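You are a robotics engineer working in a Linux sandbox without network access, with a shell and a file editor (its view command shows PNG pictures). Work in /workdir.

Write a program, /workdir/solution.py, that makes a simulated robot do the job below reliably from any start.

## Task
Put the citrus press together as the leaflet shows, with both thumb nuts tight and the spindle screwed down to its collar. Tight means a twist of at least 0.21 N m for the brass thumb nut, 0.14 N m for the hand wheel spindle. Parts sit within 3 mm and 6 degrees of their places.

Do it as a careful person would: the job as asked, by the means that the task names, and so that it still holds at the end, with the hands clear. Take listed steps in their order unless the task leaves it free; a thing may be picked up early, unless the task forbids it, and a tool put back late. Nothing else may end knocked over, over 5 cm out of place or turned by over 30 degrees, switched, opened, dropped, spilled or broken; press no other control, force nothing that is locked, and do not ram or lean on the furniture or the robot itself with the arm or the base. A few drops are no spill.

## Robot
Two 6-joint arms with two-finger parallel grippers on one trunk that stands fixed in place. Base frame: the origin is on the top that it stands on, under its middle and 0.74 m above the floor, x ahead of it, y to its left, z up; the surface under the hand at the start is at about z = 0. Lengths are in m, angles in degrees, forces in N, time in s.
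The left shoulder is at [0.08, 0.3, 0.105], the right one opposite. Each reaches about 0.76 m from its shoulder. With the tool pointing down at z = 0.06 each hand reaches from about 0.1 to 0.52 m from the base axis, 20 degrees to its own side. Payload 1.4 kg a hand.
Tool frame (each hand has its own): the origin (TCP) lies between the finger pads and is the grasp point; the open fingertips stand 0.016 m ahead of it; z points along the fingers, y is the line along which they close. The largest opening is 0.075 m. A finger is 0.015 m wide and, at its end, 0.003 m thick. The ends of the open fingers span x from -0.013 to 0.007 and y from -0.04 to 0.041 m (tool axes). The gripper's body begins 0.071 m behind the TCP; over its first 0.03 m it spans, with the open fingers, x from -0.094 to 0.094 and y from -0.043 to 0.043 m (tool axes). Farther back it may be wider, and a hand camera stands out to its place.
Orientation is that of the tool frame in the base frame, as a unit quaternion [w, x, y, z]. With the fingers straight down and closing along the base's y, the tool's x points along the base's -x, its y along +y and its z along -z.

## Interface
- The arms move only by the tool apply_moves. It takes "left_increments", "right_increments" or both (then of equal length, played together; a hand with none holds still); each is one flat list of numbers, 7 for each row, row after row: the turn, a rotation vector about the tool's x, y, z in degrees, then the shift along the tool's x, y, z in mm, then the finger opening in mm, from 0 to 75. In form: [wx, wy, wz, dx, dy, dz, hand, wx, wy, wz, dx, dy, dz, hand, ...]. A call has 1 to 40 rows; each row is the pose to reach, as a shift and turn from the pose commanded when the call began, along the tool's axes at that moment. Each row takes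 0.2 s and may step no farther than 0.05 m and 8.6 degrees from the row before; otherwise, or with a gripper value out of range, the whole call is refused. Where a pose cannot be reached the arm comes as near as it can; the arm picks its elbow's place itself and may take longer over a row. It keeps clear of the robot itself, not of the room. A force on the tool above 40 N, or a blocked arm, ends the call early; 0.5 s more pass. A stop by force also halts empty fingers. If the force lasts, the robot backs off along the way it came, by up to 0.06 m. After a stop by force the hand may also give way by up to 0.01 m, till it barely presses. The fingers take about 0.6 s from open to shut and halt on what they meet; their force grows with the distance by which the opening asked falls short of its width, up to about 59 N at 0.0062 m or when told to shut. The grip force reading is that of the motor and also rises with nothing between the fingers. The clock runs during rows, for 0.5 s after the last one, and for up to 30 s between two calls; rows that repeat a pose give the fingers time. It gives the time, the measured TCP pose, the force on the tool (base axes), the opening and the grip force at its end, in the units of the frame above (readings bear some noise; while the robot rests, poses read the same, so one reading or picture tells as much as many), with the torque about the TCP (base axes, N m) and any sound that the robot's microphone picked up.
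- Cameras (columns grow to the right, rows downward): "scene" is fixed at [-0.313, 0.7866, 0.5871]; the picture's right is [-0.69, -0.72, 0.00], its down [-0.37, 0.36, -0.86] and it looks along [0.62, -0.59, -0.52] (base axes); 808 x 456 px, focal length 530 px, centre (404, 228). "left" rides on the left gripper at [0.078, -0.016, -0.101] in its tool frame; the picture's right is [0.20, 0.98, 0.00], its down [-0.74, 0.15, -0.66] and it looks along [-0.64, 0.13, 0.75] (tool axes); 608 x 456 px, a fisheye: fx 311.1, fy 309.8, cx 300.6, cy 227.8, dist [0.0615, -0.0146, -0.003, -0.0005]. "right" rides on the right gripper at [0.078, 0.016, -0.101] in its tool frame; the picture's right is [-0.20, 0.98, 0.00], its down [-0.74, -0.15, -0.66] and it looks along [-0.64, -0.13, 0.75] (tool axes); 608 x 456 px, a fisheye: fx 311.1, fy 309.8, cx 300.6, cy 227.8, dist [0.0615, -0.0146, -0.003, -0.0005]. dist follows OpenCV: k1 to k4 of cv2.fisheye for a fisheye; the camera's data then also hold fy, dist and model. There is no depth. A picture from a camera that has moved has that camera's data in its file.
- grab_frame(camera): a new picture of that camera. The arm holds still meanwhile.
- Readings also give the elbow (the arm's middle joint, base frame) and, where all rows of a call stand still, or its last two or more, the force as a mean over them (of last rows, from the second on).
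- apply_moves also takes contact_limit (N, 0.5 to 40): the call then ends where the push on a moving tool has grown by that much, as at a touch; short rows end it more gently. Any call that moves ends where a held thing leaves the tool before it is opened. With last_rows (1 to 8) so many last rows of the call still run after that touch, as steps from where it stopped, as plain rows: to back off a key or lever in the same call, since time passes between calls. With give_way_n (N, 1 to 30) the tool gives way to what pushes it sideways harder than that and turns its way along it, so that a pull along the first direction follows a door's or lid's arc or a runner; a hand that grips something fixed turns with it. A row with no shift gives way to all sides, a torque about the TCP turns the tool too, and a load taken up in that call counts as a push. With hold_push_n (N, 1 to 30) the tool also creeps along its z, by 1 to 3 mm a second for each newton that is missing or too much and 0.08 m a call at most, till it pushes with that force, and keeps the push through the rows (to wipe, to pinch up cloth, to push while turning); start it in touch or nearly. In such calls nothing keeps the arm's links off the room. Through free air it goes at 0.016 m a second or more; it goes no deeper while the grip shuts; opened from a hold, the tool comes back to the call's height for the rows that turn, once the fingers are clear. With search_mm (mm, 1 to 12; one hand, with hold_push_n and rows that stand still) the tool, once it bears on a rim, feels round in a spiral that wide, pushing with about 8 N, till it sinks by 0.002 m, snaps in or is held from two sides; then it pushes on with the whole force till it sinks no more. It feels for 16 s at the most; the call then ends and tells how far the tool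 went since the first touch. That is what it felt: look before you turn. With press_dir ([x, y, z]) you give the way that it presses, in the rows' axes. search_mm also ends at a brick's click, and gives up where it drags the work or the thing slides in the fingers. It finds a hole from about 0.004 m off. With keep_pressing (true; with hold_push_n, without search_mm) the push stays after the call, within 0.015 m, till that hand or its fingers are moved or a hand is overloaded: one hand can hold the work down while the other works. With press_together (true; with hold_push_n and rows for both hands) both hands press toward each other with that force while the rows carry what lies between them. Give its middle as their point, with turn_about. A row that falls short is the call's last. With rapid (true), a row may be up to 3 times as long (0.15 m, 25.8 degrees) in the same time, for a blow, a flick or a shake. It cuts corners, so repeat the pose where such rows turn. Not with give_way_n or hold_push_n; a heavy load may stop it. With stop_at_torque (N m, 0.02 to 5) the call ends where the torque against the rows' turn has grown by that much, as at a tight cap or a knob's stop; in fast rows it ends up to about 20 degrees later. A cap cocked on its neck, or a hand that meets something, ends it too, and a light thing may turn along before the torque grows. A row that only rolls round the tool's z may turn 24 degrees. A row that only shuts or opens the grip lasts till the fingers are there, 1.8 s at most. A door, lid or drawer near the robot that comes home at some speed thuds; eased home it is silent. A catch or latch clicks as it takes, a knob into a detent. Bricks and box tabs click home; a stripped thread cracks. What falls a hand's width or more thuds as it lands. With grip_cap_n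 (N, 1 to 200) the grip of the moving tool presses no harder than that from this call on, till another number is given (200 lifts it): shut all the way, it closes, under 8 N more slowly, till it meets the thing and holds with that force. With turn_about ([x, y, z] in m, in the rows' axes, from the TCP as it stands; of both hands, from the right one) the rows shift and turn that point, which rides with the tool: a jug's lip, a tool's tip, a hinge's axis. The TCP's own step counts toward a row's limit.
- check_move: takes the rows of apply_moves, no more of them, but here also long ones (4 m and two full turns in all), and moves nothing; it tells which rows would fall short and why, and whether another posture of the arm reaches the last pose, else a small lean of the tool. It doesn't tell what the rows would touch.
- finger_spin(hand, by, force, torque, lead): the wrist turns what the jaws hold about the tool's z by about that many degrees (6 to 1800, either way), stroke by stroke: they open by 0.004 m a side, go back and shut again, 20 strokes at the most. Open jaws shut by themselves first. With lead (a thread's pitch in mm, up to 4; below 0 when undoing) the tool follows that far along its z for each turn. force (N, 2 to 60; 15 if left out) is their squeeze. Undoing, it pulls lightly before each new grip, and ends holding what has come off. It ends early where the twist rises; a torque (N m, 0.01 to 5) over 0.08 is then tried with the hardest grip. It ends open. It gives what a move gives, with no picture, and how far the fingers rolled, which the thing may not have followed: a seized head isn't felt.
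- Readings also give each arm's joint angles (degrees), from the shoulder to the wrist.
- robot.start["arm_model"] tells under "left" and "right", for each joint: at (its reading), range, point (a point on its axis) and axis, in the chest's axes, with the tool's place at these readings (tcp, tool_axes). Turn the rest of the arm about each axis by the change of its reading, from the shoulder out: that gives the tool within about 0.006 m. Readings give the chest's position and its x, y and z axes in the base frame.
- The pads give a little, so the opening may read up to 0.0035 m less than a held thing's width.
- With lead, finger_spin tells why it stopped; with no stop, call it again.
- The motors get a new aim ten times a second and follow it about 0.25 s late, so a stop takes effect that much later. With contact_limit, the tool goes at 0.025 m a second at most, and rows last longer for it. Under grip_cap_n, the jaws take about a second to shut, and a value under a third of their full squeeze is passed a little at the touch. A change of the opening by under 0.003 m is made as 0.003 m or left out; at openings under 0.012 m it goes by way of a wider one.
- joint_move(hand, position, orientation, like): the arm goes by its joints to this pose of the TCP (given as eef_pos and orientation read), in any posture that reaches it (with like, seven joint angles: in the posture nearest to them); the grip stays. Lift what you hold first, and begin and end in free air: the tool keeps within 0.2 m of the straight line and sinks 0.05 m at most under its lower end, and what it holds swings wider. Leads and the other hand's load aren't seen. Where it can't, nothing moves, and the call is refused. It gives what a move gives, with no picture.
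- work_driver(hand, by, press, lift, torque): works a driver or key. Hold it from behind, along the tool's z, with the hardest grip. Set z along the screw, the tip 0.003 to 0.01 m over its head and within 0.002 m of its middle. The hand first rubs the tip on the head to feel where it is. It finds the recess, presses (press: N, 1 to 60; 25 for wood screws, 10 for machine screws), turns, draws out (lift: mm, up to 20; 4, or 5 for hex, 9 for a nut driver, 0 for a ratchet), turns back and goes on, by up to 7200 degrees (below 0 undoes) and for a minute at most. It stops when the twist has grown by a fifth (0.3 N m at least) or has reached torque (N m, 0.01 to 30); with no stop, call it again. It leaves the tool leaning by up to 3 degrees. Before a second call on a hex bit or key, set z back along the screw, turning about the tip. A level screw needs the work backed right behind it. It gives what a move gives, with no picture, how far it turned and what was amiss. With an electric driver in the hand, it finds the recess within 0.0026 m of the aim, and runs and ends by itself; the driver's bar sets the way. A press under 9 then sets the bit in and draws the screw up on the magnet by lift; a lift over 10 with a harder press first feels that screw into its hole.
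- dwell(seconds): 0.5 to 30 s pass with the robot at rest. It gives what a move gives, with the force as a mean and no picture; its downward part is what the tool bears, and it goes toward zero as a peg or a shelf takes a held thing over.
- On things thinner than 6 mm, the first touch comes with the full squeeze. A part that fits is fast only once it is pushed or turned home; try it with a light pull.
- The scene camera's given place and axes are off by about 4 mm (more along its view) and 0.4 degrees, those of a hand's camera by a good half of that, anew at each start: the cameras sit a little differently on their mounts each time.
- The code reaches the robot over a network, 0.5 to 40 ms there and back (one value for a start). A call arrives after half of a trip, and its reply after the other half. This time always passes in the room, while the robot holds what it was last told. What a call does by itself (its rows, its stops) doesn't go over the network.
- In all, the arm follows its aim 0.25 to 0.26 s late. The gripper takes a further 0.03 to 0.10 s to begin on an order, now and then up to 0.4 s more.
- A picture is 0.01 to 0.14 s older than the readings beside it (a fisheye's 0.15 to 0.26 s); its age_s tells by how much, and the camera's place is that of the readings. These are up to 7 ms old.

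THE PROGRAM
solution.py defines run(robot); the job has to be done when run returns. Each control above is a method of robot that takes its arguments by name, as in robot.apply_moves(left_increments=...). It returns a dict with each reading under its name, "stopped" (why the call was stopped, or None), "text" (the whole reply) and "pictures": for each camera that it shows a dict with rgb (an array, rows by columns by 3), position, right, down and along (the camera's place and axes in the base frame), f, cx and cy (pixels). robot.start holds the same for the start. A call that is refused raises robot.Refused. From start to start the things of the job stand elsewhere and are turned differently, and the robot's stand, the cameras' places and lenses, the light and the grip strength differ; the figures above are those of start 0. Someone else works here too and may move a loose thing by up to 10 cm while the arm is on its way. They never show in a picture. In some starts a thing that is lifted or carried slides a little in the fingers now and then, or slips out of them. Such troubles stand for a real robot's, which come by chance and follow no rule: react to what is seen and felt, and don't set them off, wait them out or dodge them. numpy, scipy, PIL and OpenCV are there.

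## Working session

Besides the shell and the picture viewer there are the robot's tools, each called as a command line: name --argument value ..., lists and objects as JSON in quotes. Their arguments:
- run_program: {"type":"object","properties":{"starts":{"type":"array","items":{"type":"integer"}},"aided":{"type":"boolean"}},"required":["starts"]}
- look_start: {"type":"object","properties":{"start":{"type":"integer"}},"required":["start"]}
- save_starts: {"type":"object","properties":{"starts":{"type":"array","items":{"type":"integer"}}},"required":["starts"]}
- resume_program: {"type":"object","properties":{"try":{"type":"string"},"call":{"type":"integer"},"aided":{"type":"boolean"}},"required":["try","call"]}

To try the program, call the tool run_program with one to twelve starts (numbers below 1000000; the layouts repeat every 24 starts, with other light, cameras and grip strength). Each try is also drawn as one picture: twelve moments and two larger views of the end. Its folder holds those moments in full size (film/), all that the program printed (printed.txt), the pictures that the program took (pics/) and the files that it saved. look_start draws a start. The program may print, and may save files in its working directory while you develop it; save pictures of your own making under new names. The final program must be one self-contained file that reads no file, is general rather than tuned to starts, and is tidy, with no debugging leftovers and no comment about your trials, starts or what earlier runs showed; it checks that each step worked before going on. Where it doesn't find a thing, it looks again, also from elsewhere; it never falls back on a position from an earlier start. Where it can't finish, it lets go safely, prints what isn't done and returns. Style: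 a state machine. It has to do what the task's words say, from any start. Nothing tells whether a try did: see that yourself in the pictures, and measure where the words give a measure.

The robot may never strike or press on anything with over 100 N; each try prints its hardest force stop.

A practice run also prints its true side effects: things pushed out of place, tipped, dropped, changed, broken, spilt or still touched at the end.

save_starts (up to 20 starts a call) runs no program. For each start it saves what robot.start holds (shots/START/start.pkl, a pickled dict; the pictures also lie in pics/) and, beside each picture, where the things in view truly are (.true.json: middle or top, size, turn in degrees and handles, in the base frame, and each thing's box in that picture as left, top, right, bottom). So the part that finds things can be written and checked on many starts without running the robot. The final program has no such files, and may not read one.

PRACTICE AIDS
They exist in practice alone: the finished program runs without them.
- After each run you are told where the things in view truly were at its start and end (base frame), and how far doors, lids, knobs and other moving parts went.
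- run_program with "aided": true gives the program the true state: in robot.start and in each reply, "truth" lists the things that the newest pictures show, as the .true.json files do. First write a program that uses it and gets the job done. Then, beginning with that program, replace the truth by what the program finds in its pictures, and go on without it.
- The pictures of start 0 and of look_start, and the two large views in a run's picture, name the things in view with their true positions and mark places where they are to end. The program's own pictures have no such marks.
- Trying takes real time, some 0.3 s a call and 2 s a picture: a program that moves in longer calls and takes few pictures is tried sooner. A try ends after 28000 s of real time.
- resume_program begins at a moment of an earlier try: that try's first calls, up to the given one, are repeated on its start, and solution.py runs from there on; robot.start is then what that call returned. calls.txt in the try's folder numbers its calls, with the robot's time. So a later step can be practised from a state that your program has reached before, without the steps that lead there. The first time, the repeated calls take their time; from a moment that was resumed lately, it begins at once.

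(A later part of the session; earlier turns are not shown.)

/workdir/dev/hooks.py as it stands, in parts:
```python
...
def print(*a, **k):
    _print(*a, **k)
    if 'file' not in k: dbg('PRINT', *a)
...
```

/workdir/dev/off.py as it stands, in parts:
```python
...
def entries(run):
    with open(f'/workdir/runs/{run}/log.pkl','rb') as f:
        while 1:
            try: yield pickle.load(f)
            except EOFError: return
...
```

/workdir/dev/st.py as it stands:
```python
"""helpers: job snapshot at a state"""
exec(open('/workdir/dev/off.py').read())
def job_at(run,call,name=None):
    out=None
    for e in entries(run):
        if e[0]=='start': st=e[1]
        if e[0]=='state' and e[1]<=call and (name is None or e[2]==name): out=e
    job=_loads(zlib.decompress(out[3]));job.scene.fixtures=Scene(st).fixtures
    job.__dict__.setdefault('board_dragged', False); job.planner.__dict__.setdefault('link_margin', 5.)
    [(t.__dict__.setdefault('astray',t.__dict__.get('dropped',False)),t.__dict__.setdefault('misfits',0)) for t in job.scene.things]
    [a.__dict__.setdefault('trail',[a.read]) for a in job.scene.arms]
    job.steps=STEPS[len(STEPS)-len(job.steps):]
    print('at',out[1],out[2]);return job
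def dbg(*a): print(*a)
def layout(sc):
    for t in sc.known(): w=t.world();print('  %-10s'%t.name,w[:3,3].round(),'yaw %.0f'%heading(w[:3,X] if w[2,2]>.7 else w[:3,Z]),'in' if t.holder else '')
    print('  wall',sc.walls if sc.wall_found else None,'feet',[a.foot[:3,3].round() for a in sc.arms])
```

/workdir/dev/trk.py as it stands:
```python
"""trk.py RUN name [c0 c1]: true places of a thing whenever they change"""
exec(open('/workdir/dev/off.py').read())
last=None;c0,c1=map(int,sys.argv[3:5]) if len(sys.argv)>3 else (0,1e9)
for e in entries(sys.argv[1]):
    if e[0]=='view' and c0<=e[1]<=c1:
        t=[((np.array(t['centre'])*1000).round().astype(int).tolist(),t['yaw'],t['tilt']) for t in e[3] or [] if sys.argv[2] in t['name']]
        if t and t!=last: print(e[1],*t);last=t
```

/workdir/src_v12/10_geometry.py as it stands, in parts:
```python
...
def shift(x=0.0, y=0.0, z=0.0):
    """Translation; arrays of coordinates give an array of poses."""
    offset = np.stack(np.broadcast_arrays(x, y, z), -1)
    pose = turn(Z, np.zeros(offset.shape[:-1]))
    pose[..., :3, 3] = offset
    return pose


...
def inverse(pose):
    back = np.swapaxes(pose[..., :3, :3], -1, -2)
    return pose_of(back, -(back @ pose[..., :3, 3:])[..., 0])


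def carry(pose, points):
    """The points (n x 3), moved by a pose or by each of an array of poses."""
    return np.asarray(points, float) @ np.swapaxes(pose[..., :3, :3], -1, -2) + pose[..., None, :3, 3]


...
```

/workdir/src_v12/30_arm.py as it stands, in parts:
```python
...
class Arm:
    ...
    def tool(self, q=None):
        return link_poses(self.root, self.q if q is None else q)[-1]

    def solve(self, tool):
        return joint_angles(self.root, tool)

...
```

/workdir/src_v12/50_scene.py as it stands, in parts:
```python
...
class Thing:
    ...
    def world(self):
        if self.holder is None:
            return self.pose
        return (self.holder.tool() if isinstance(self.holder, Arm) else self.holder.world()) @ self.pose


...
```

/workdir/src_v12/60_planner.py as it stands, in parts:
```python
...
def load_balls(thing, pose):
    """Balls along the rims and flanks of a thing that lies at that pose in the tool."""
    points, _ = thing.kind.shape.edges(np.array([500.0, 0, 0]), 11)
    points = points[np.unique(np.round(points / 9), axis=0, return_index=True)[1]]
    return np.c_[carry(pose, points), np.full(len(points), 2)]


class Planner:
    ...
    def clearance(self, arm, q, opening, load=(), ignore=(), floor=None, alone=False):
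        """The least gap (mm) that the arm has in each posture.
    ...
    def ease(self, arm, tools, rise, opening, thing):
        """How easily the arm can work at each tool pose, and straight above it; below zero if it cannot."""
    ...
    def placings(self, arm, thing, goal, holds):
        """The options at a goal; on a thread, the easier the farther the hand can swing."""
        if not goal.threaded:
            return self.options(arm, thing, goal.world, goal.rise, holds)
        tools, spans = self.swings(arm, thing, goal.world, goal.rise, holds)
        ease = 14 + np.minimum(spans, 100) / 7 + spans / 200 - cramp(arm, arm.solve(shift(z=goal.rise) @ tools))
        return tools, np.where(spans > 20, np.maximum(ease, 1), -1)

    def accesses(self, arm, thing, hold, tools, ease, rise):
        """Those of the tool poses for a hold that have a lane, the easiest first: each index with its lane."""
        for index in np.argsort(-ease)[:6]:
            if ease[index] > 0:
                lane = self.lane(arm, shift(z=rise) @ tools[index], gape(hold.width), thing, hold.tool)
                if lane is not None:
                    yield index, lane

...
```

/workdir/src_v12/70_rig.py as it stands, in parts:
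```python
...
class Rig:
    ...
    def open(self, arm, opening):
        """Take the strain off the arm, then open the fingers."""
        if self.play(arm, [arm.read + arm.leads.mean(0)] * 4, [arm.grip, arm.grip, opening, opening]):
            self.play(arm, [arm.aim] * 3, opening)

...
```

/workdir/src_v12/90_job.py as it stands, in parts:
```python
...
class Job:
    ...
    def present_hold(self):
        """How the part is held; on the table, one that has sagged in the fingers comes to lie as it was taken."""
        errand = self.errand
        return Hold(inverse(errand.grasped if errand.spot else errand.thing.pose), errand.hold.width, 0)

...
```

View /tmp/a.png

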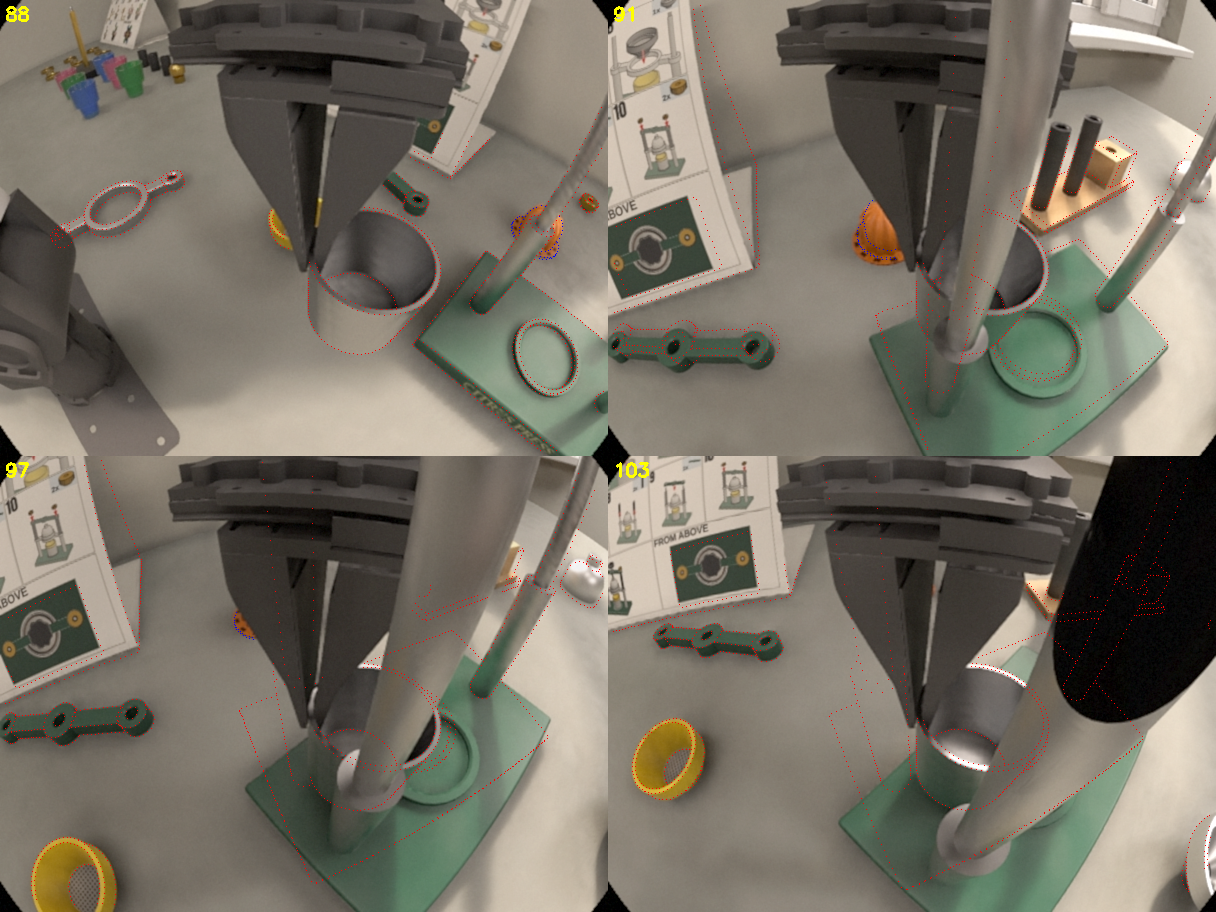

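```bash
cd /workdir; ls runs/023_start72/film; sed -n 60,106p src/30_arm.py
```

```text
00_0s.png
01_28s.png
02_64s.png
03_105s.png
04_148s.png
05_206s.png
06_288s.png
07_364s.png
08_461s.png
09_648s.png
10_804s.png
11_958s.png
    elbow = bend + np.arctan2(FOREARM_RISE, FOREARM)
    return np.degrees(np.stack([np.radians(swing), shoulder, elbow, pitch - shoulder - elbow + np.pi / 2,
                                np.arcsin(np.clip(wrist[..., 1, 0], -1, 1)),
                                np.arctan2(-wrist[..., 1, 2], wrist[..., 1, 1])], -1))


def joint_twists(links):
    """The twist in the base frame (6 x 6) that one degree of each joint gives."""
    return np.array([adjoint(link)[:, axis] for link, axis in zip(links, JOINT_AXES)]).T


def weight_torques(links):
    """The torque (N m) with which the arm's own weight loads each joint."""
    torques = np.zeros(links[0].shape[:-2] + (6,))
    for link, mass, centre in LINK_MASSES:
        centre = carry(links[link], [centre])[..., 0, :]
        for joint in range(1, link + 1):
            moment = np.cross(centre - links[joint][..., :3, 3], [0, 0, -0.00981 * mass])
            torques[..., joint] += (moment * links[joint][..., :3, JOINT_AXES[joint]]).sum(-1)
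    return torques


def camera_pose(picture):
    axes = np.array([picture['right'], picture['down'], picture['along']]).T
    return pose_of(Rotation.from_matrix(axes).as_matrix(), 1000 * np.asarray(picture['position']))


class Lens:
    """A hand camera's fisheye."""

    def __init__(self, picture):
        self.focal = np.array([picture['f'], picture['fy']])
        self.centre = np.array([picture['cx'], picture['cy']])
        self.distortion = np.r_[picture['dist'][::-1], 1]
        self.size = np.array(picture['rgb'].shape[1::-1])

    def pixels(self, points):
        """Where points, given in the camera's axes, show in the picture."""
        across = np.hypot(points[..., 0], points[..., 1]) + 1e-9
        angle = np.arctan2(across, points[..., 2])
        radius = angle * np.polyval(self.distortion, np.minimum(angle ** 2, 1.8))
        return points[..., :2] * (radius / across)[..., None] * self.focal + self.centre

    def covers(self, pixels):
        return ((pixels > 4) & (pixels < self.size - 5)).all(-1) & (length(pixels - self.centre) < 0.57 * self.size[0])
```

```bash
cd /workdir; cat > /tmp/t72.py <<'EOF'
exec(open('/workdir/dev/st.py').read())
job=job_at('023_start72',87,'deliver');sc=job.scene;pl=job.planner;e=job.errand;arm=e.arm
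goal,hold=job.goal(),job.present_hold()
(tools,),(ease,)=pl.placings(arm,e.thing,goal,[hold])
print(ease.round())
post=carry(sc.base.world(),[(x,0,z) for x in (-72,72) for z in (112,170,200,226,241)])
print(post.round())
for index,lane in pl.accesses(arm,e.thing,hold,tools,ease,goal.rise):
    top=shift(z=goal.rise)@tools[index]
    print(index,ease[index],top[:3,3],[l[:3,3] for l in lane])
    if lane:
        for s in np.linspace(0,1,12):
            t=top.copy();t[:3,3]=top[:3,3]*s+(1-s)*lane[0][:3,3]
            print('  ',t[:3,3].round(),pl.clearance(arm,arm.solve(t),17,load_balls(e.thing,e.thing.pose),floor=48),carry(inverse(t),post[[2,3,4]]).round().tolist())
    break
print(arm.hand_balls)
for en in entries('023_start72'):
    if en[0]=='call' and en[1] in (89,90,92): print(en[1],en[4]['left_eef_pos'],en[4]['left_joint angles'])
j=job_at('023_start72',90,'line_up');a=j.errand.arm;print(np.array(a.trail).round(),j.errand.target[:3,3]);
for q in a.trail: print(carry(inverse(a.tool(q)),post[[2,3,4]]).round().tolist())
print(carry(inverse(a.tool()),post[[2,3,4]]).round().tolist())
EOF
python3 /tmp/t72.py
```

```text
at 87 deliver
[-1. -1. -1. -1. -1. -1. -1. -1. -1. -1. -1. -1. -1. -1. -1. -1. -1. -1. -1. -1. -1. -1. -1. -1. -1. 25. 28. 30. 30. 28. 23. -1. -1. -1. -1. -1. -1. -1. -1. -1. -1. -1. -1. -1. -1. -1. -1. -1.]
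[[310. -46. 112.]
 [310. -46. 170.]
 [310. -46. 200.]
 [310. -46. 226.]
 [310. -46. 241.]
 [324.  97. 112.]
 [324.  97. 170.]
 [324.  97. 200.]
 [324.  97. 226.]
 [324.  97. 241.]]
28 29.76634487105422 [332.48  48.43  83.13] [array([332.48,  48.43, 131.13])]
   [332.  48. 131.] [19.5] [[-39.0, -90.0, -67.0], [-40.0, -90.0, -93.0], [-40.0, -90.0, -108.0]]
   [332.  48. 127.] [19.5] [[-39.0, -90.0, -72.0], [-40.0, -90.0, -97.0], [-40.0, -90.0, -112.0]]
   [332.  48. 122.] [16.65] [[-39.0, -90.0, -76.0], [-40.0, -90.0, -102.0], [-41.0, -90.0, -117.0]]
   [332.  48. 118.] [12.28] [[-39.0, -90.0, -80.0], [-40.0, -90.0, -106.0], [-41.0, -90.0, -121.0]]
   [332.  48. 114.] [7.92] [[-40.0, -90.0, -85.0], [-40.0, -90.0, -111.0], [-41.0, -90.0, -126.0]]
   [332.  48. 109.] [3.56] [[-40.0, -90.0, -89.0], [-41.0, -90.0, -115.0], [-41.0, -90.0, -130.0]]
   [332.  48. 105.] [-0.81] [[-40.0, -90.0, -93.0], [-41.0, -90.0, -119.0], [-41.0, -90.0, -134.0]]
   [332.  48. 101.] [-5.17] [[-40.0, -90.0, -98.0], [-41.0, -90.0, -124.0], [-41.0, -90.0, -139.0]]
   [332.  48.  96.] [-9.53] [[-40.0, -90.0, -102.0], [-41.0, -90.0, -128.0], [-42.0, -90.0, -143.0]]
   [332.  48.  92.] [-13.9] [[-40.0, -90.0, -106.0], [-41.0, -90.0, -132.0], [-42.0, -91.0, -147.0]]
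   [332.  48.  87.] [-18.26] [[-40.0, -90.0, -111.0], [-41.0, -90.0, -137.0], [-42.0, -91.0, -152.0]]
   [332.  48.  83.] [-22.62] [[-41.0, -90.0, -115.0], [-41.0, -90.0, -141.0], [-42.0, -91.0, -156.0]]
[[ -14.    -24.    -82.     23.  ]
 [ -14.     24.    -82.     23.  ]
 [ -44.    -24.    -82.     23.  ]
 [ -44.     24.    -82.     23.  ]
 [ -74.    -24.    -82.     23.  ]
 [ -74.     24.    -82.     23.  ]
 [ -44.      0.   -115.     33.  ]
 [ -44.      0.   -145.     33.  ]
 [ -44.      0.   -175.     33.  ]
 [   0.     -0.   -120.     13.  ]
 [  25.     -4.61 -116.43   13.  ]
 [  50.     -9.22 -112.86   13.  ]
 [  83.9   -14.38 -107.62   21.  ]]
89 [0.3871, 0.1159, 0.1462] [30.1, 31.0, 0.0, 59.6, 85.3, 89.8, -6.6]
90 [0.3389, 0.0921, 0.1132] [38.8, 23.4, 0.0, 78.6, 74.6, 93.8, -2.0]
92 [0.3122, 0.0997, 0.0966] [40.0, 21.4, 0.0, 85.7, 73.5, 93.6, 2.4]
at 90 line_up
[[-29. -15. 118.  77.   1. -58.]
 [-16. -17.  81.  69.  10. -35.]
 [-30.  33.  59.  86.  -4.   7.]] [330.87  49.03  72.09]
[[29.0, -248.0, -73.0], [28.0, -248.0, -99.0], [28.0, -248.0, -114.0]]
[[224.0, -196.0, 70.0], [206.0, -204.0, 53.0], [196.0, -209.0, 44.0]]
[[-31.0, -178.0, -46.0], [-32.0, -180.0, -72.0], [-33.0, -180.0, -87.0]]
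[[-65.0, -130.0, -88.0], [-67.0, -129.0, -114.0], [-67.0, -128.0, -129.0]]
```

```bash
cd /workdir; grep -v "^\[[0-9 s]*\]     see" runs/023_start56/dbg.txt | cut -c1-200 | head -90; python3 dev/trk.py 023_start56 cup | head -60;  python3 dev/trk.py 023_start56 board
```

```text
[0 0s] get_up cpu 1
[4 9s] find_base cpu 1
[45 96s] find_parts cpu 12
[106 320s] choose cpu 52
[106 320s] reach cup left tilt 40 w 56  cpu 52
[112 344s] grasp cpu 53
[113 346s]   gripped cup 56.0 of 56
[115 352s] TEST DROP cup [244.   360.85  90.72] tilt 42.056780589532
[117 355s] deliver cpu 53
[117 355s] PRINT deliver: the cup is not in the hand
[117 355s] recover cpu 53
[119 360s] PRINT Looking again for the cup.
[119 360s] search cpu 53
[136 415s] choose cpu 70
[136 415s] reach cup left tilt 92 w 55 relay cpu 71
[142 437s] grasp cpu 72
[143 438s]   gripped cup 54.2 of 55
[144 441s] deliver cpu 72
[145 441s]   in hand True [-0.   0.  -0.5  0.6  0.   0.6]
[146 446s] set_down cpu 72
[147 450s] release cpu 72
[149 454s] PRINT Looking again for the cup.
[149 454s] search cpu 72
[166 522s] choose cpu 90
[166 522s] reach cup left tilt 50 w 3  cpu 90
[174 543s] PRINT Looking again for the cup.
[174 543s] search cpu 91
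[194 609s] choose cpu 110
[194 609s] reach cup left tilt 50 w 3  cpu 110
[211 649s] PRINT reach: the fingers do not get round the cup
[211 649s] recover cpu 112
[214 656s] PRINT Looking again for the cup.
[214 656s] search cpu 112
[227 702s] choose cpu 127
[227 702s] PRINT Looking again for the cup.
[227 702s] search cpu 128
[248 772s] choose cpu 143
[248 772s] reach cup left tilt 66 w 55 relay cpu 144
[253 786s] grasp cpu 145
[254 788s]   gripped cup 54.2 of 55
[255 791s] deliver cpu 145
[256 791s]   in hand True [-0.2 -0.  -0.6 -0.   0.  -0.3]
[257 796s] set_down cpu 145
[258 800s] release cpu 145
[260 803s] PRINT Looking again for the cup.
[260 803s] search cpu 145
[266 815s] choose cpu 164
[266 815s] reach cup right tilt 50 w 3  cpu 164
[280 872s] PRINT Looking again for the cup.
[280 872s] search cpu 165
[286 880s] choose cpu 176
[286 880s] reach cup right tilt 50 w 3  cpu 176
[324 974s] PRINT reach: the fingers do not get round the cup
[324 974s] recover cpu 178
[327 986s] PRINT Looking again for the cup.
[327 986s] search cpu 178
[333 995s] choose cpu 189
[333 995s] PRINT Looking again for the cup.
[333 995s] search cpu 189
[339 1014s] choose cpu 199
[339 1014s] finish cpu 199
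[340 1028s] PRINT Not done: cup, sieve, cradle, funnel, cone, dome, sleeve, sleeve, yoke, nut, nut, spindle
7 ([270, 344, 25], -161.0, 0)
121 ([265, 347, 27], -129.0, 86)
145 ([265, 348, 99], -128.0, 86)
151 ([292, 372, 27], 5.0, 86)
171 ([285, 364, 27], 27.0, 87)
173 ([279, 361, 27], 27.0, 86)
200 ([272, 343, 27], 42.0, 86)
205 ([274, 338, 27], 60.0, 87)
207 ([274, 338, 27], 61.0, 87)
210 ([277, 329, 27], 82.0, 87)
256 ([278, 329, 99], 83.0, 86)
262 ([351, -25, 27], 47.0, 86)
272 ([357, -26, 27], 48.0, 87)
279 ([395, -15, 27], 46.0, 86)
291 ([400, -15, 27], 45.0, 87)
298 ([410, -20, 27], 44.0, 86)
304 ([413, -20, 27], 44.0, 87)
311 ([426, -27, 27], 40.0, 86)
318 ([429, -27, 27], 39.0, 86)
329 ([440, -34, 27], 35.0, 86)
9 ([452, -32, 25], -94.0, 0)
291 ([457, -33, 25], -93.0, 0)
298 ([468, -34, 25], -90.0, 0)
304 ([471, -34, 25], -89.0, 0)
311 ([484, -35, 25], -85.0, 0)
318 ([487, -35, 25], -84.0, 0)
329 ([496, -36, 25], -81.0, 0)
```

View /workdir/runs/023_start56/film.png

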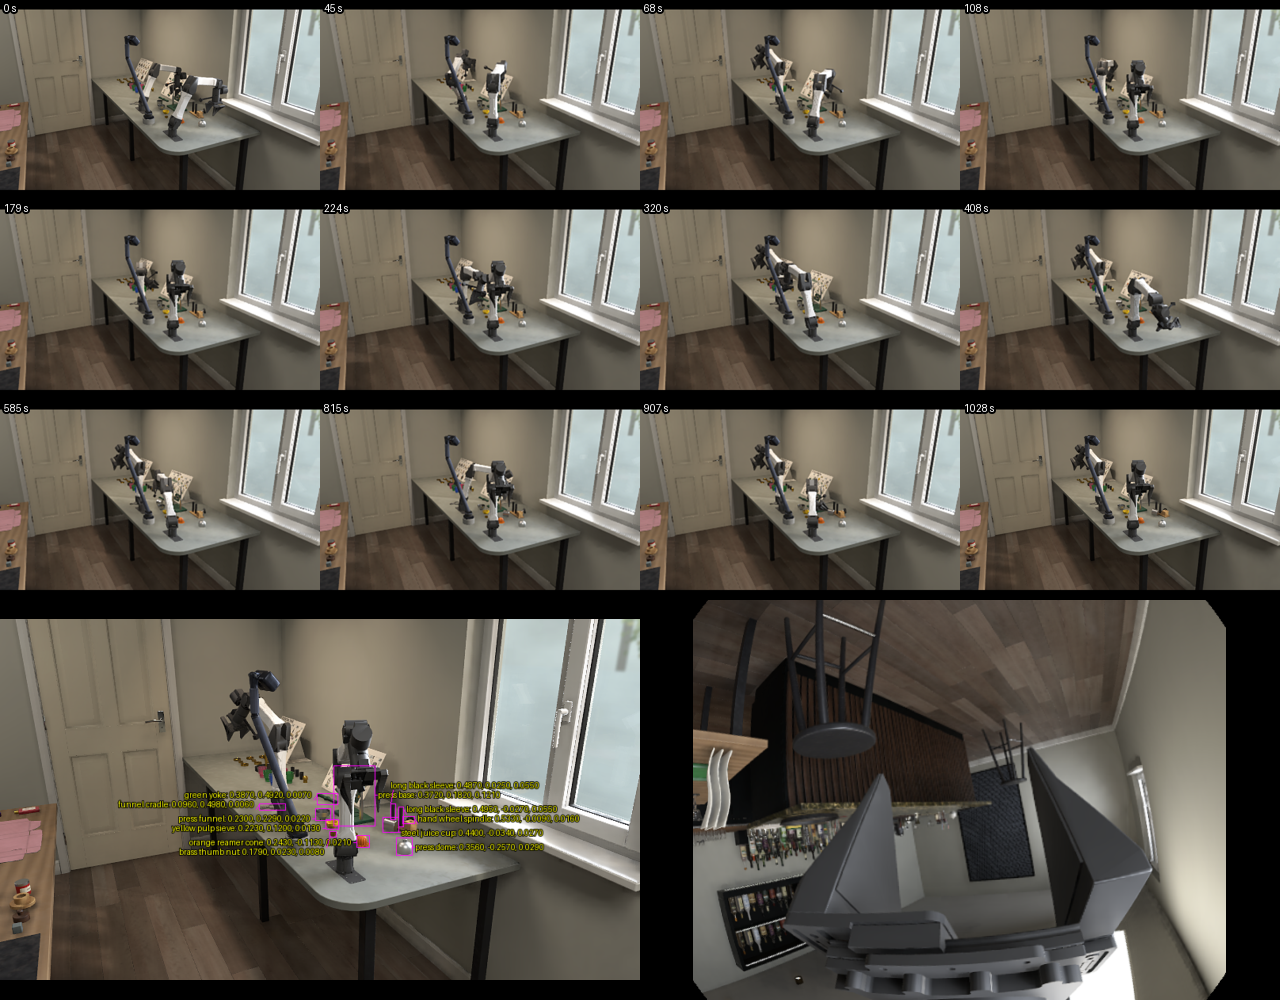

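```bash
cd /workdir; for s in 86 68 79; do echo == $s; grep -E "PRINT|reach |gripped|TEST" runs/023_start$s/dbg.txt | cut -c1-130 | head -42; done; python3 dev/trk.py 023_start86 funnel 0 330 | head -30; grep -n "def gap" -A14 src/10_geometry.py; grep -n "FINGER_BALLS =" -A4 src/30_arm.py
```

```text
== 86
[58 138s] reach cup left tilt 10 w 56  cpu 26
[66 166s]   gripped cup 55.6 of 56
[68 171s] TEST DROP cup [163.42 372.58  90.26] tilt 35.16287220143381
[70 174s] PRINT deliver: the cup is not in the hand
[72 179s] PRINT Looking again for the cup.
[80 211s] reach cup left tilt 116 w 55 relay cpu 41
[89 237s]   gripped cup 54.1 of 55
[90 240s] PRINT grasp: the left arm was stopped (stopped in row 11 (left hand): the held thing left the tool; the commanded pose i
[93 248s] PRINT Looking again for the cup.
[99 257s] reach cup left tilt 56 w 55  cpu 54
[105 278s]   gripped cup 56.1 of 55
[124 309s] reach sieve left tilt 10 w 59  cpu 58
[131 324s]   gripped sieve 57.8 of 59
[143 343s] reach cradle left tilt 44 w 8  cpu 60
[150 359s]   gripped cradle 7.6 of 8
[151 361s] PRINT grasp: the left arm was stopped (stopped in row 5 (left hand): the held thing left the tool; the commanded pose i
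[153 365s] PRINT Looking again for the cradle.
[159 374s] reach cradle left tilt 38 w 8  cpu 63
[164 383s]   gripped cradle 7.6 of 8
[183 422s] reach funnel left tilt 30 w 3.5  cpu 67
[190 440s]   gripped funnel 3.0 of 3.5
[192 446s] TEST DROP funnel [147.46 155.74  87.44] tilt 31.416911460345684
[194 449s] PRINT deliver: the funnel is not in the hand
[196 452s] PRINT Looking again for the funnel.
[202 461s] reach funnel left tilt 30 w 3.5  cpu 75
[207 476s]   gripped funnel 3.2 of 3.5
[208 479s] PRINT grasp: the left arm was stopped (stopped in row 13 (left hand): the held thing left the tool; the commanded pose 
[211 488s] PRINT Looking again for the funnel.
[217 498s] reach funnel left tilt 30 w 3.5  cpu 84
[223 517s]   gripped funnel 2.2 of 3.5
[224 519s] PRINT grasp: the left arm was stopped (stopped in row 5 (left hand): the held thing left the tool; the commanded pose i
[227 530s] PRINT Looking again for the funnel.
[233 543s] reach funnel left tilt 30 w 3.5  cpu 93
[239 564s]   gripped funnel 4.0 of 3.5
[240 567s] PRINT grasp: the left arm was stopped (stopped in row 9 (left hand): the held thing left the tool; the commanded pose i
[244 582s] PRINT Looking again for the funnel.
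[250 595s] reach funnel left tilt 30 w 3.5  cpu 101
[257 613s]   gripped funnel 3.2 of 3.5
[269 636s] reach cone left tilt 30 w 45  cpu 105
[277 650s]   gripped cone 43.9 of 45
[294 682s] reach dome left tilt 30 w 19.6  cpu 108
[301 702s]   gripped dome 18.6 of 19.6
== 68
[59 141s] reach cup left tilt 40 w 56  cpu 25
[65 165s]   gripped cup 56.0 of 56
[66 166s] PRINT grasp: the left arm was stopped (stopped in row 6 (left hand): the held thing left the tool; the commanded pose is
[68 170s] PRINT Looking again for the cup.
[74 182s] reach cup left tilt 10 w 3  cpu 37
[81 205s]   gripped cup 4.3 of 3
[98 231s] reach sieve left tilt 0 w 59  cpu 40
[105 244s]   gripped sieve 57.1 of 59
[118 266s] reach cradle left tilt 10 w 8 relay cpu 43
[126 282s]   gripped cradle 7.9 of 8
[132 301s] reach cradle left tilt 44 w 8  cpu 45
[139 312s]   gripped cradle 7.6 of 8
[163 351s] reach funnel left tilt 30 w 3.5  cpu 49
[170 370s]   gripped funnel 2.5 of 3.5
[172 376s] TEST DROP funnel [158.88 101.81  99.28] tilt 44.26224795126634
[174 379s] PRINT deliver: the funnel is not in the hand
[176 383s] PRINT Looking again for the funnel.
[182 398s] reach funnel right tilt 134 w 27.6 relay cpu 60
[190 430s]   gripped funnel 26.8 of 27.6
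[197 451s] PRINT Looking again for the funnel.
[209 481s] reach funnel right tilt 50 w 3.5 relay cpu 75
[216 508s]   gripped funnel 3.1 of 3.5
[222 522s] reach funnel left tilt 30 w 3.5  cpu 76
[230 545s]   gripped funnel 2.5 of 3.5
[245 568s] reach cone left tilt 40 w 45  cpu 79
[254 586s]   gripped cone 44.5 of 45
[270 615s] reach dome left tilt 30 w 19.6  cpu 82
[278 637s]   gripped dome 18.5 of 19.6
[292 658s] reach sleeve left tilt 45 w 18.2  cpu 84
[298 670s]   gripped sleeve 17.8 of 18.2
[300 676s] TEST DROP sleeve [473.9  185.4   88.03] tilt 25.469387078502297
[302 679s] PRINT deliver: the sleeve is not in the hand
[304 683s] PRINT Looking again for the sleeve.
[310 693s] reach sleeve left tilt 45 w 18.2  cpu 106
[316 726s]   gripped sleeve 17.5 of 18.2
[335 765s] reach sleeve left tilt 116 w 18.2 relay cpu 110
[351 802s] PRINT reach: the fingers do not get round the sleeve
[353 806s] PRINT Looking again for the sleeve.
[359 819s] PRINT Looking again for the sleeve.
[365 849s] PRINT Looking again for the sleeve.
[371 874s] reach sleeve left tilt 66 w 18.2  cpu 170
[382 915s]   gripped sleeve 17.5 of 18.2
== 79
[58 139s] reach cup right tilt 40 w 56  cpu 26
[68 171s]   gripped cup 57.0 of 56
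[86 198s] reach sieve left tilt 10 w 59  cpu 29
[93 217s]   gripped sieve 57.8 of 59
[110 244s] reach cradle left tilt 38 w 8  cpu 31
[115 256s]   gripped cradle 7.2 of 8
[134 293s] reach funnel right tilt 40 w 3.5  cpu 36
[141 313s]   gripped funnel 3.0 of 3.5
[158 343s] reach cone left tilt 20 w 45  cpu 39
[165 365s]   gripped cone 45.1 of 45
[167 371s] TEST DROP cone [130.28  42.83  95.41] tilt 46.573852552460785
[169 374s] PRINT deliver: the cone is not in the hand
[171 378s] PRINT Looking again for the cone.
[177 389s] reach cone left tilt 78 w 45 relay cpu 47
[185 411s]   gripped cone 51.4 of 45
[185 411s] PRINT grasp: the fingers have not closed on the cone as they should
[188 423s] PRINT Looking again for the cone.
[194 436s] reach cone right tilt 92 w 45 relay cpu 55
[200 456s]   gripped cone 44.2 of 45
[206 470s] PRINT Looking again for the cone.
[212 484s] reach cone left tilt 30 w 45  cpu 62
[221 513s]   gripped cone 44.5 of 45
[239 542s] reach dome right tilt 40 w 19.6  cpu 65
[246 560s]   gripped dome 24.0 of 19.6
[246 560s] PRINT grasp: the fingers have not closed on the dome as they should
[248 563s] reach dome right tilt 40 w 19.6  cpu 66
[253 573s]   gripped dome 18.6 of 19.6
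[267 596s] reach sleeve left tilt 40 w 18.2  cpu 68
[276 621s]   gripped sleeve 17.8 of 18.2
[278 626s] TEST DROP sleeve [ 386.66 -141.22  100.2 ] tilt 29.859790377565467
[280 630s] PRINT deliver: the sleeve is not in the hand
[282 634s] PRINT Looking again for the sleeve.
[288 648s] reach sleeve right tilt 80 w 18.2  cpu 88
[296 691s]   gripped sleeve 17.6 of 18.2
[321 734s] reach sleeve left tilt 40 w 18.2  cpu 91
[330 756s]   gripped sleeve 17.8 of 18.2
[355 799s] reach yoke left tilt 32 w 34  cpu 93
[363 819s]   gripped yoke 33.3 of 34
[383 850s] reach nut left tilt 44 w 28  cpu 97
[392 872s]   gripped nut 26.7 of 28
[478 1184s] reach nut right tilt 44 w 28  cpu 103
[485 1204s]   gripped nut 26.6 of 28
7 ([104, 529, 6], -54.0, 0) ([182, 147, 22], 20.0, 0)
56 ([104, 529, 6], -54.0, 0)
61 ([104, 529, 6], -54.0, 0) ([182, 147, 22], 20.0, 0)
74 ([104, 529, 6], -54.0, 0)
78 ([104, 529, 6], -54.0, 0) ([182, 147, 22], 20.0, 0)
155 ([103, 528, 6], -54.0, 0) ([182, 147, 22], 20.0, 0)
166 ([104, 530, 78], -54.0, 0) ([182, 147, 22], 20.0, 0)
170 ([319, 261, 254], 91.0, 0) ([182, 147, 22], 20.0, 0)
173 ([320, 261, 254], 91.0, 0) ([182, 147, 22], 20.0, 0)
182 ([320, 263, 118], 91.0, 0) ([182, 147, 22], 20.0, 0)
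198 ([320, 263, 118], 91.0, 0) ([160, 151, 22], 21.0, 0)
213 ([320, 263, 118], 91.0, 0) ([137, 121, 22], 24.0, 0)
229 ([320, 263, 118], 91.0, 0) ([120, 131, 22], 20.0, 0)
246 ([320, 263, 118], 91.0, 0) ([126, 100, 22], 12.0, 0)
259 ([320, 263, 118], 91.0, 0) ([126, 99, 93], 10.0, 0)
262 ([320, 263, 118], 91.0, 0) ([321, 263, 154], 109.0, 1)
265 ([320, 263, 118], 91.0, 0) ([320, 262, 124], 109.0, 0)
269 ([320, 263, 118], 91.0, 0) ([320, 262, 118], 109.0, 0)
271 ([320, 263, 118], 91.0, 0)
283 ([320, 263, 118], 91.0, 0) ([320, 262, 118], 109.0, 0)
107:    def gap(self, points):
108-        """Distance of the points from the solid (below zero inside)."""
109-        row = np.clip(2 * (points[:, 2] - self.low + FAR) + 0.5, 0, self.gaps.shape[0] - 1)
110-        column = np.minimum(2 * np.hypot(points[:, 0] - self.at[0], points[:, 1]) + 0.5, self.gaps.shape[1] - 1)
111-        return self.gaps[row.astype(int), column.astype(int)]
112-
113-    def outline(self, eye, spacing):
114-        """Points and directions along the rims, and along the flanks as seen from the eye."""
115-        pieces, eye = [], eye - self.at
116-        for index, (radius, height) in enumerate(self.profile):
117-            if radius > 0:
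118-                count = 4 * max(2, int(round(np.pi * radius / spacing / 2)))
119-                angle = (np.arange(count) + 0.5) * 2 * np.pi / count
120-                if index in self.smooth:
121-                    dr, dz = np.diff(self.profile[index - 1:index + 2], axis=0).T
--
173:    def gap(self, points):
174-        return (points @ self.faces[:, :3].T + self.faces[:, 3]).max(1)
175-
176-    def outline(self, eye, spacing):
177-        return tuple(map(np.vstack, zip(*[along(*self.points[edge], spacing) for edge in self.edges])))
178-
179-    def hides(self, eye, points):
180-        ray = points - eye
181-        reach = length(ray)
182-        closing = (ray / reach[:, None]) @ self.faces[:, :3].T
183-        run = -(self.faces[:, :3] @ eye + self.faces[:, 3]) / np.where(closing == 0, 1e-12, closing)
184-        enter = np.where(closing < 0, run, 0).max(1)
185-        return enter < np.minimum(np.where(closing < 0, np.inf, run).min(1), reach) - SKIN
186-
187-
--
211:    def gap(self, points):
212-        return np.min([solid.gap(points) for solid in self.solids], 0)
213-
214-    def hides(self, eye, points):
215-        ray = unit(points - eye)
216-        passing = np.flatnonzero(length(np.cross(ray, self.middle - eye)) < self.size)
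217-        hidden = np.zeros(len(points), bool)
218-        if len(passing):
219-            hidden[passing] = np.any([solid.hides(eye, points[passing]) for solid in self.solids], 0)
220-        return hidden
221-
222-    def edges(self, eye, spacing):
223-        return tuple(map(np.vstack, zip(*[solid.outline(eye, spacing) for solid in self.solids])))
224-
225-    def outline(self, eye, spacing):
24:FINGER_BALLS = np.array([(4.5, 1, 13.5, 2.5), (-5.5, 1, 13.5, 2.5), (1, 1, 4, 5), (-8, 1, 4, 5), (0, 4, -10, 7),
25-                         (-12, 4, -10, 7), (-23, 4, -12, 6), (-2, 9, -28, 10), (-20, 9, -28, 10), (-37, 8, -30, 9),
26-                         (-5, 12, -48, 13), (-28, 12, -48, 13), (-52, 12, -50, 13), (-76, 12, -58, 13),
27-                         (-5, 12, -66, 13)], float)
28-FINGER_SHAPE = Shape(
```

```bash
cd /workdir; grep -v "^\[[0-9 s]*\]     see" runs/023_start77/dbg.txt | cut -c1-170 | awk '/reach nut/{c++} c>=1' | grep -v "stroke\|tighten\|^\[[0-9 s]*\]     " | head -110
```

```text
[370 826s] reach nut left tilt 44 w 28  cpu 109
[378 848s] grasp cpu 111
[379 849s]   gripped nut 26.1 of 28
[380 852s] deliver cpu 111
[381 852s]   in hand True [-0.1  0.4 -0.1  0.1 -0.4 -0.2]
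[383 858s] line_up cpu 111
[385 866s]   in hand True [-0.3  0.5 -0.   0.3 -0.5 -0.4]
[386 866s]   miss 2.52 sd [0.53 0.25 0.22]
[390 870s]   in hand True [-0.4  0.8  0.1  0.5 -0.6 -0.6]
[391 870s]   miss 1.24 sd [0.48 0.22 0.21]
[393 872s] lower cpu 114
[394 874s]   sink 8.0 radius 0 -> 14.19 [-0.12 -0.63]
[396 881s]   sink 8.0 radius 1.2 -> 14.24 [-1.33  1.38]
[398 888s]   sink 8.0 radius 2.2 -> 14.34 [-1.7   0.34]
[400 895s]   sink 8.0 radius 3.2 -> 14.25 [0.51 0.1 ]
[400 895s] PRINT lower: the nut does not go down
[400 895s] recover cpu 114
[401 902s] retreat cpu 115
[402 903s] deliver cpu 115
[403 903s]   in hand True [-0.7  0.6  0.3  0.6 -0.7 -0.9]
[405 907s] line_up cpu 115
[407 915s]   in hand True [-0.6  0.6  0.2  0.6 -0.7 -0.9]
[408 915s]   miss 1.82 sd [0.5  0.24 0.2 ]
[413 920s]   in hand True [-0.5  0.7  0.2  0.5 -0.6 -0.7]
[414 920s]   miss 4.77 sd [0.7  0.42 0.42]
[416 922s]   in hand True [-0.6  0.7  0.2 -0.8 -0.4  1.2]
[417 922s]   miss 1.05 sd [0.53 0.29 0.29]
[422 929s] lower cpu 118
[423 931s]   sink 8.0 radius 0 -> 14.27 [ 0.78 -0.66]
[424 936s]   sink 8.0 radius 1.2 -> 8.33 [-1.08  1.2 ]
[424 936s] start_thread cpu 118
[425 937s]   push 8.3
[426 942s]   started 90.0 7.23
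[426 942s] release cpu 118
[428 946s] check cpu 118
[430 946s]   sits rise 7.2 aside 0.6 tilt 0.8 [([426, 76, 243], -155.0, 0)]
[430 946s]   sits rise 7.2 aside 0.6 tilt 0.8 [([426, 76, 243], -155.0, 0)]
[430 946s] choose cpu 119
[430 946s] take_up cpu 119
[433 962s]   swing left tilt 68 127.5
[435 965s] screw cpu 120
[452 1031s]   height 4.68 of 4.48 [([426, 76, 241], -49.0, 0)]
[469 1099s]   height 2.90 of 2.47 [([426, 76, 239], 72.0, 0)]
[482 1162s]   height 0.71 of 0.69 [([426, 76, 237], -169.0, 0)]
[490 1200s]   height -0.07 of -0.62 [([426, 76, 236], -72.0, 0)]
[505 1238s] check cpu 122
[506 1238s]   sits rise 0.3 aside 0.6 tilt 0.2 [([426, 76, 236], -104.0, 0)]
[506 1238s]   sits rise 0.3 aside 0.6 tilt 0.2 [([426, 76, 236], -104.0, 0)]
[506 1238s] choose cpu 122
[506 1238s] reach nut left tilt 20 w 28 relay cpu 130
[511 1257s] PRINT reach: the left arm was stopped (left hand out of reach, approached as far as the arm can: row 10 (row 10: the arm would meet the robot's body; short by
[511 1257s] recover cpu 130
[513 1260s] choose cpu 130
[513 1260s] reach nut left tilt 44 w 28 relay cpu 137
[520 1278s] grasp cpu 138
[521 1279s]   gripped nut 26.7 of 28
[522 1283s] deliver cpu 138
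[523 1283s]   in hand True [ 0.3  0.7 -0.3  1.   0.  -1.5]
[524 1286s] set_down cpu 138
[525 1290s] release cpu 138
[527 1294s] choose cpu 138
[527 1294s] reach nut right tilt 68 w 28  cpu 138
[535 1318s] grasp cpu 141
[536 1319s]   gripped nut 26.7 of 28
[537 1323s] deliver cpu 141
[538 1323s]   in hand True [ 0.8 -0.6 -1.2  0.2  0.4 -0.6]
[540 1329s] line_up cpu 141
[542 1335s]   in hand True [ 0.8 -0.4 -1.   0.4  0.4 -0.7]
[543 1335s]   miss 1.38 sd [0.25 0.39 0.19]
[548 1342s] lower cpu 142
[549 1344s]   sink 8.0 radius 0 -> 13.56 [ 2.51 -0.54]
[550 1349s]   sink 8.0 radius 1.2 -> 7.71 [-0.14 -1.14]
[550 1349s] start_thread cpu 142
[551 1350s]   push 8.29
[552 1354s]   started 67.5 8.0
[552 1354s] release cpu 142
[554 1357s] check cpu 142
[556 1357s]   sits rise 7.0 aside 0.5 tilt 2.6 [([546, -4, 243], 6.0, 0), ([426, 76, 236], -104.0, 0)]
[556 1357s]   sits rise 7.0 aside 0.5 tilt 2.6 [([546, -4, 243], 6.0, 0), ([426, 76, 236], -104.0, 0)]
[556 1357s] choose cpu 143
[556 1357s] take_up cpu 143
[559 1370s]   swing right tilt 68 75.0
[561 1373s] screw cpu 143
[579 1428s]   height 5.98 of 6.33 [([546, -4, 242], 10.0, 0), ([426, 76, 236], -104.0, 0)]
[600 1488s]   height 4.70 of 4.68 [([546, -4, 241], 11.0, 0), ([426, 76, 236], -104.0, 0)]
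[615 1541s]   height 3.56 of 3.40 [([546, -4, 240], 27.0, 0), ([426, 76, 236], -104.0, 0)]
[629 1593s]   height 2.24 of 2.25 [([546, -4, 238], 31.0, 0), ([426, 76, 236], -104.0, 0)]
[647 1649s]   height 0.99 of 0.94 [([546, -4, 237], 39.0, 0), ([426, 76, 236], -104.0, 0)]
[662 1703s]   height -0.02 of -0.31 [([546, -4, 236], 71.0, 0), ([426, 76, 236], -104.0, 0)]
[676 1746s] check cpu 147
[677 1746s]   sits rise -0.3 aside 0.4 tilt 0.1 [([546, -4, 236], 34.0, 0), ([426, 76, 236], -104.0, 0)]
[677 1746s]   sits rise -0.3 aside 0.4 tilt 0.1 [([546, -4, 236], 34.0, 0), ([426, 76, 236], -104.0, 0)]
[677 1746s] choose cpu 147
[677 1746s] reach spindle right tilt 84 w 48  cpu 147
[683 1759s] grasp cpu 148
[684 1760s]   gripped spindle 48.6 of 48
[685 1763s] deliver cpu 148
[686 1763s]   in hand True [ 0.  -0.1  0.4  1.   0.1 -1.6]
[688 1770s] line_up cpu 149
[690 1776s]   in hand True [ 0.  -0.3  0.3  1.1  0.1 -1.6]
[691 1776s]   miss 1.13 sd [0.16 0.4  0.18]
[695 1781s] lower cpu 150
[696 1784s]   sink 33.0 radius 0 -> 32.71 [-0.11 -1.45]
[696 1784s] start_thread cpu 150
[697 1785s]   push 25.97
[698 1786s]   push 18.99
[699 1788s]   push 10.15
[700 1789s]   push 10.71
[701 1795s]   started 112.5 9.92
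[701 1795s] release cpu 150
```

```bash
cd /workdir; grep -v "^\[[0-9 s]*\]     see" runs/023_start64/dbg.txt | cut -c1-170 | awk '/TEST DROP nut/{c++} c>=1' | grep -v "stroke\|tighten\|height\|^\[[0-9 s]*\]     " | head -110
```

```text
[335 725s] TEST DROP nut [230.12 -34.05  79.92] tilt 19.46684070464434
[337 728s] deliver cpu 85
[337 728s] PRINT deliver: the nut is not in the hand
[337 728s] recover cpu 85
[339 731s] PRINT Looking again for the nut.
[339 731s] search cpu 85
[345 743s] choose cpu 92
[345 743s] reach nut right tilt 48 w 28  cpu 92
[351 768s] grasp cpu 93
[352 770s]   gripped nut 26.9 of 28
[353 774s] deliver cpu 93
[354 774s]   in hand True [-0.1  6.4  0.2 -2.   0.1  4.2]
[356 779s] line_up cpu 93
[358 785s]   in hand True [-0.2  6.4  0.2 -2.3 -0.1  4.8]
[359 785s]   miss 1.76 sd [0.33 0.56 0.31]
[365 792s]   in hand True [-0.3  6.3  0.3 -1.9 -0.1  4.1]
[366 792s]   miss 2.13 sd [0.34 0.54 0.32]
[372 800s]   in hand True [-0.1  0.4  0.  -0.7  0.1  0.7]
[373 800s]   miss 1.29 sd [0.21 0.46 0.29]
[373 800s] PRINT line_up: the right arm cannot reach there
[373 800s] recover cpu 95
[374 806s] retreat cpu 95
[374 806s] deliver cpu 95
[375 806s]   in hand True [-0.1  0.5 -0.  -0.6  0.2  0.6]
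[377 809s] line_up cpu 96
[379 816s]   in hand True [-0.   0.8 -0.  -0.4  0.3  0.5]
[380 816s]   miss 1.52 sd [0.2  0.37 0.17]
[386 822s]   in hand True [-0.   0.7 -0.  -0.5  0.3  0.6]
[387 822s]   miss 0.59 sd [0.2  0.38 0.17]
[389 825s] lower cpu 97
[390 828s]   sink 8.0 radius 0 -> 7.33 [-0.97  0.52]
[390 828s] start_thread cpu 97
[391 829s]   push 8.17
[392 832s]   started 37.5 7.48
[392 832s] release cpu 97
[394 835s] check cpu 97
[396 835s]   sits rise 7.1 aside 0.2 tilt 1.0 [([443, 28, 243], 120.0, 0)]
[396 835s]   sits rise 7.1 aside 0.2 tilt 1.0 [([443, 28, 243], 120.0, 0)]
[396 835s] choose cpu 98
[396 835s] take_up cpu 98
[399 847s]   swing left tilt 60 75.0
[402 851s] screw cpu 98
[488 1193s] check cpu 101
[489 1193s]   sits rise 0.3 aside 0.1 tilt 0.3 [([443, 28, 236], 115.0, 0)]
[489 1193s]   sits rise 0.3 aside 0.1 tilt 0.3 [([443, 28, 236], 115.0, 0)]
[489 1193s] choose cpu 101
[489 1193s] reach nut left tilt 134 w 28 relay cpu 102
[494 1204s] grasp cpu 103
[495 1206s]   gripped nut 26.5 of 28
[496 1209s] deliver cpu 103
[497 1209s]   in hand True [-0.5 -1.   0.6  0.2 -0.1 -0.7]
[498 1216s] set_down cpu 104
[499 1220s] release cpu 104
[501 1224s] PRINT Looking again for the nut.
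[501 1224s] search cpu 104
[520 1280s] choose cpu 120
[520 1280s] reach nut left tilt 80 w 28  cpu 120
[527 1303s] grasp cpu 121
[528 1304s]   gripped nut 26.7 of 28
[529 1308s] deliver cpu 121
[530 1308s]   in hand True [-0.1  1.5 -0.5 -0.6  0.2  0.1]
[532 1315s] line_up cpu 121
[534 1322s]   in hand True [-0.3  2.4 -0.4 -1.3  0.3  0.9]
[535 1322s]   miss 2.26 sd [0.47 0.36 0.37]
[537 1324s]   in hand True [-0.3  2.2 -0.1 -1.   0.3  0.2]
[538 1324s]   miss 1.11 sd [0.3  0.17 0.2 ]
[542 1329s] lower cpu 123
[543 1331s]   sink 8.0 radius 0 -> 8.52 [ 0.4  -0.84]
[543 1331s] start_thread cpu 123
[544 1332s]   push 9.41
[545 1338s]   started 90.0 8.05
[545 1338s] release cpu 123
[547 1341s] check cpu 123
[549 1341s]   sits rise 7.5 aside 0.2 tilt 0.3 [([300, 14, 243], -22.0, 0), ([443, 28, 236], 115.0, 0)]
[549 1341s]   sits rise 7.5 aside 0.2 tilt 0.3 [([300, 14, 243], -22.0, 0), ([443, 28, 236], 115.0, 0)]
[549 1341s] choose cpu 123
[549 1341s] take_up cpu 123
[552 1355s]   swing left tilt 60 120.0
[554 1358s] screw cpu 123
[614 1628s] check cpu 126
[615 1628s]   sits rise -1.2 aside 2.7 tilt 7.5 [([300, 14, 236], 24.0, 0), ([443, 28, 236], 115.0, 0)]
[615 1628s]   sits rise -1.2 aside 2.7 tilt 7.5 [([300, 14, 236], 24.0, 0), ([443, 28, 236], 115.0, 0)]
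[615 1628s] choose cpu 127
[615 1628s] reach spindle right tilt 76 w 48  cpu 127
[618 1640s] PRINT reach: there is no room for the hand at the spindle
[618 1640s] recover cpu 127
[619 1641s] choose cpu 127
[619 1641s] reach spindle right tilt 84 w 48  cpu 127
[626 1652s] grasp cpu 128
[627 1653s]   gripped spindle 48.5 of 48
[628 1656s] deliver cpu 128
[629 1656s]   in hand True [ 0.   0.2 -0.1 -0.2  0.  -0.7]
[631 1663s] line_up cpu 128
[633 1668s]   in hand True [ 0.   0.1  0.2 -0.3  0.  -0.4]
[634 1668s]   miss 1.87 sd [0.19 0.35 0.18]
[637 1672s]   in hand True [ 0.   0.2  0.3 -0.2  0.1 -0.5]
[638 1672s]   miss 0.68 sd [0.18 0.34 0.17]
[638 1672s] lower cpu 131
[639 1675s]   sink 33.0 radius 0 -> 35.52 [ 0.93 -0.26]
[640 1680s]   sink 33.0 radius 1.2 -> 19.99 [-0.35 -0.99]
[640 1680s] start_thread cpu 131
[641 1682s]   push 9.8
[642 1683s]   push 9.91
[643 1688s]   started 97.5 9.98
[643 1688s] release cpu 131
[645 1693s] check cpu 131
[647 1693s]   sits rise 9.2 aside 1.4 tilt 1.9 [([373, 21, 239], 171.0, 0)]
[647 1693s]   sits rise 9.2 aside 1.4 tilt 1.9 [([373, 21, 239], 171.0, 0)]
[647 1693s] choose cpu 132
[647 1693s] take_up cpu 132
```

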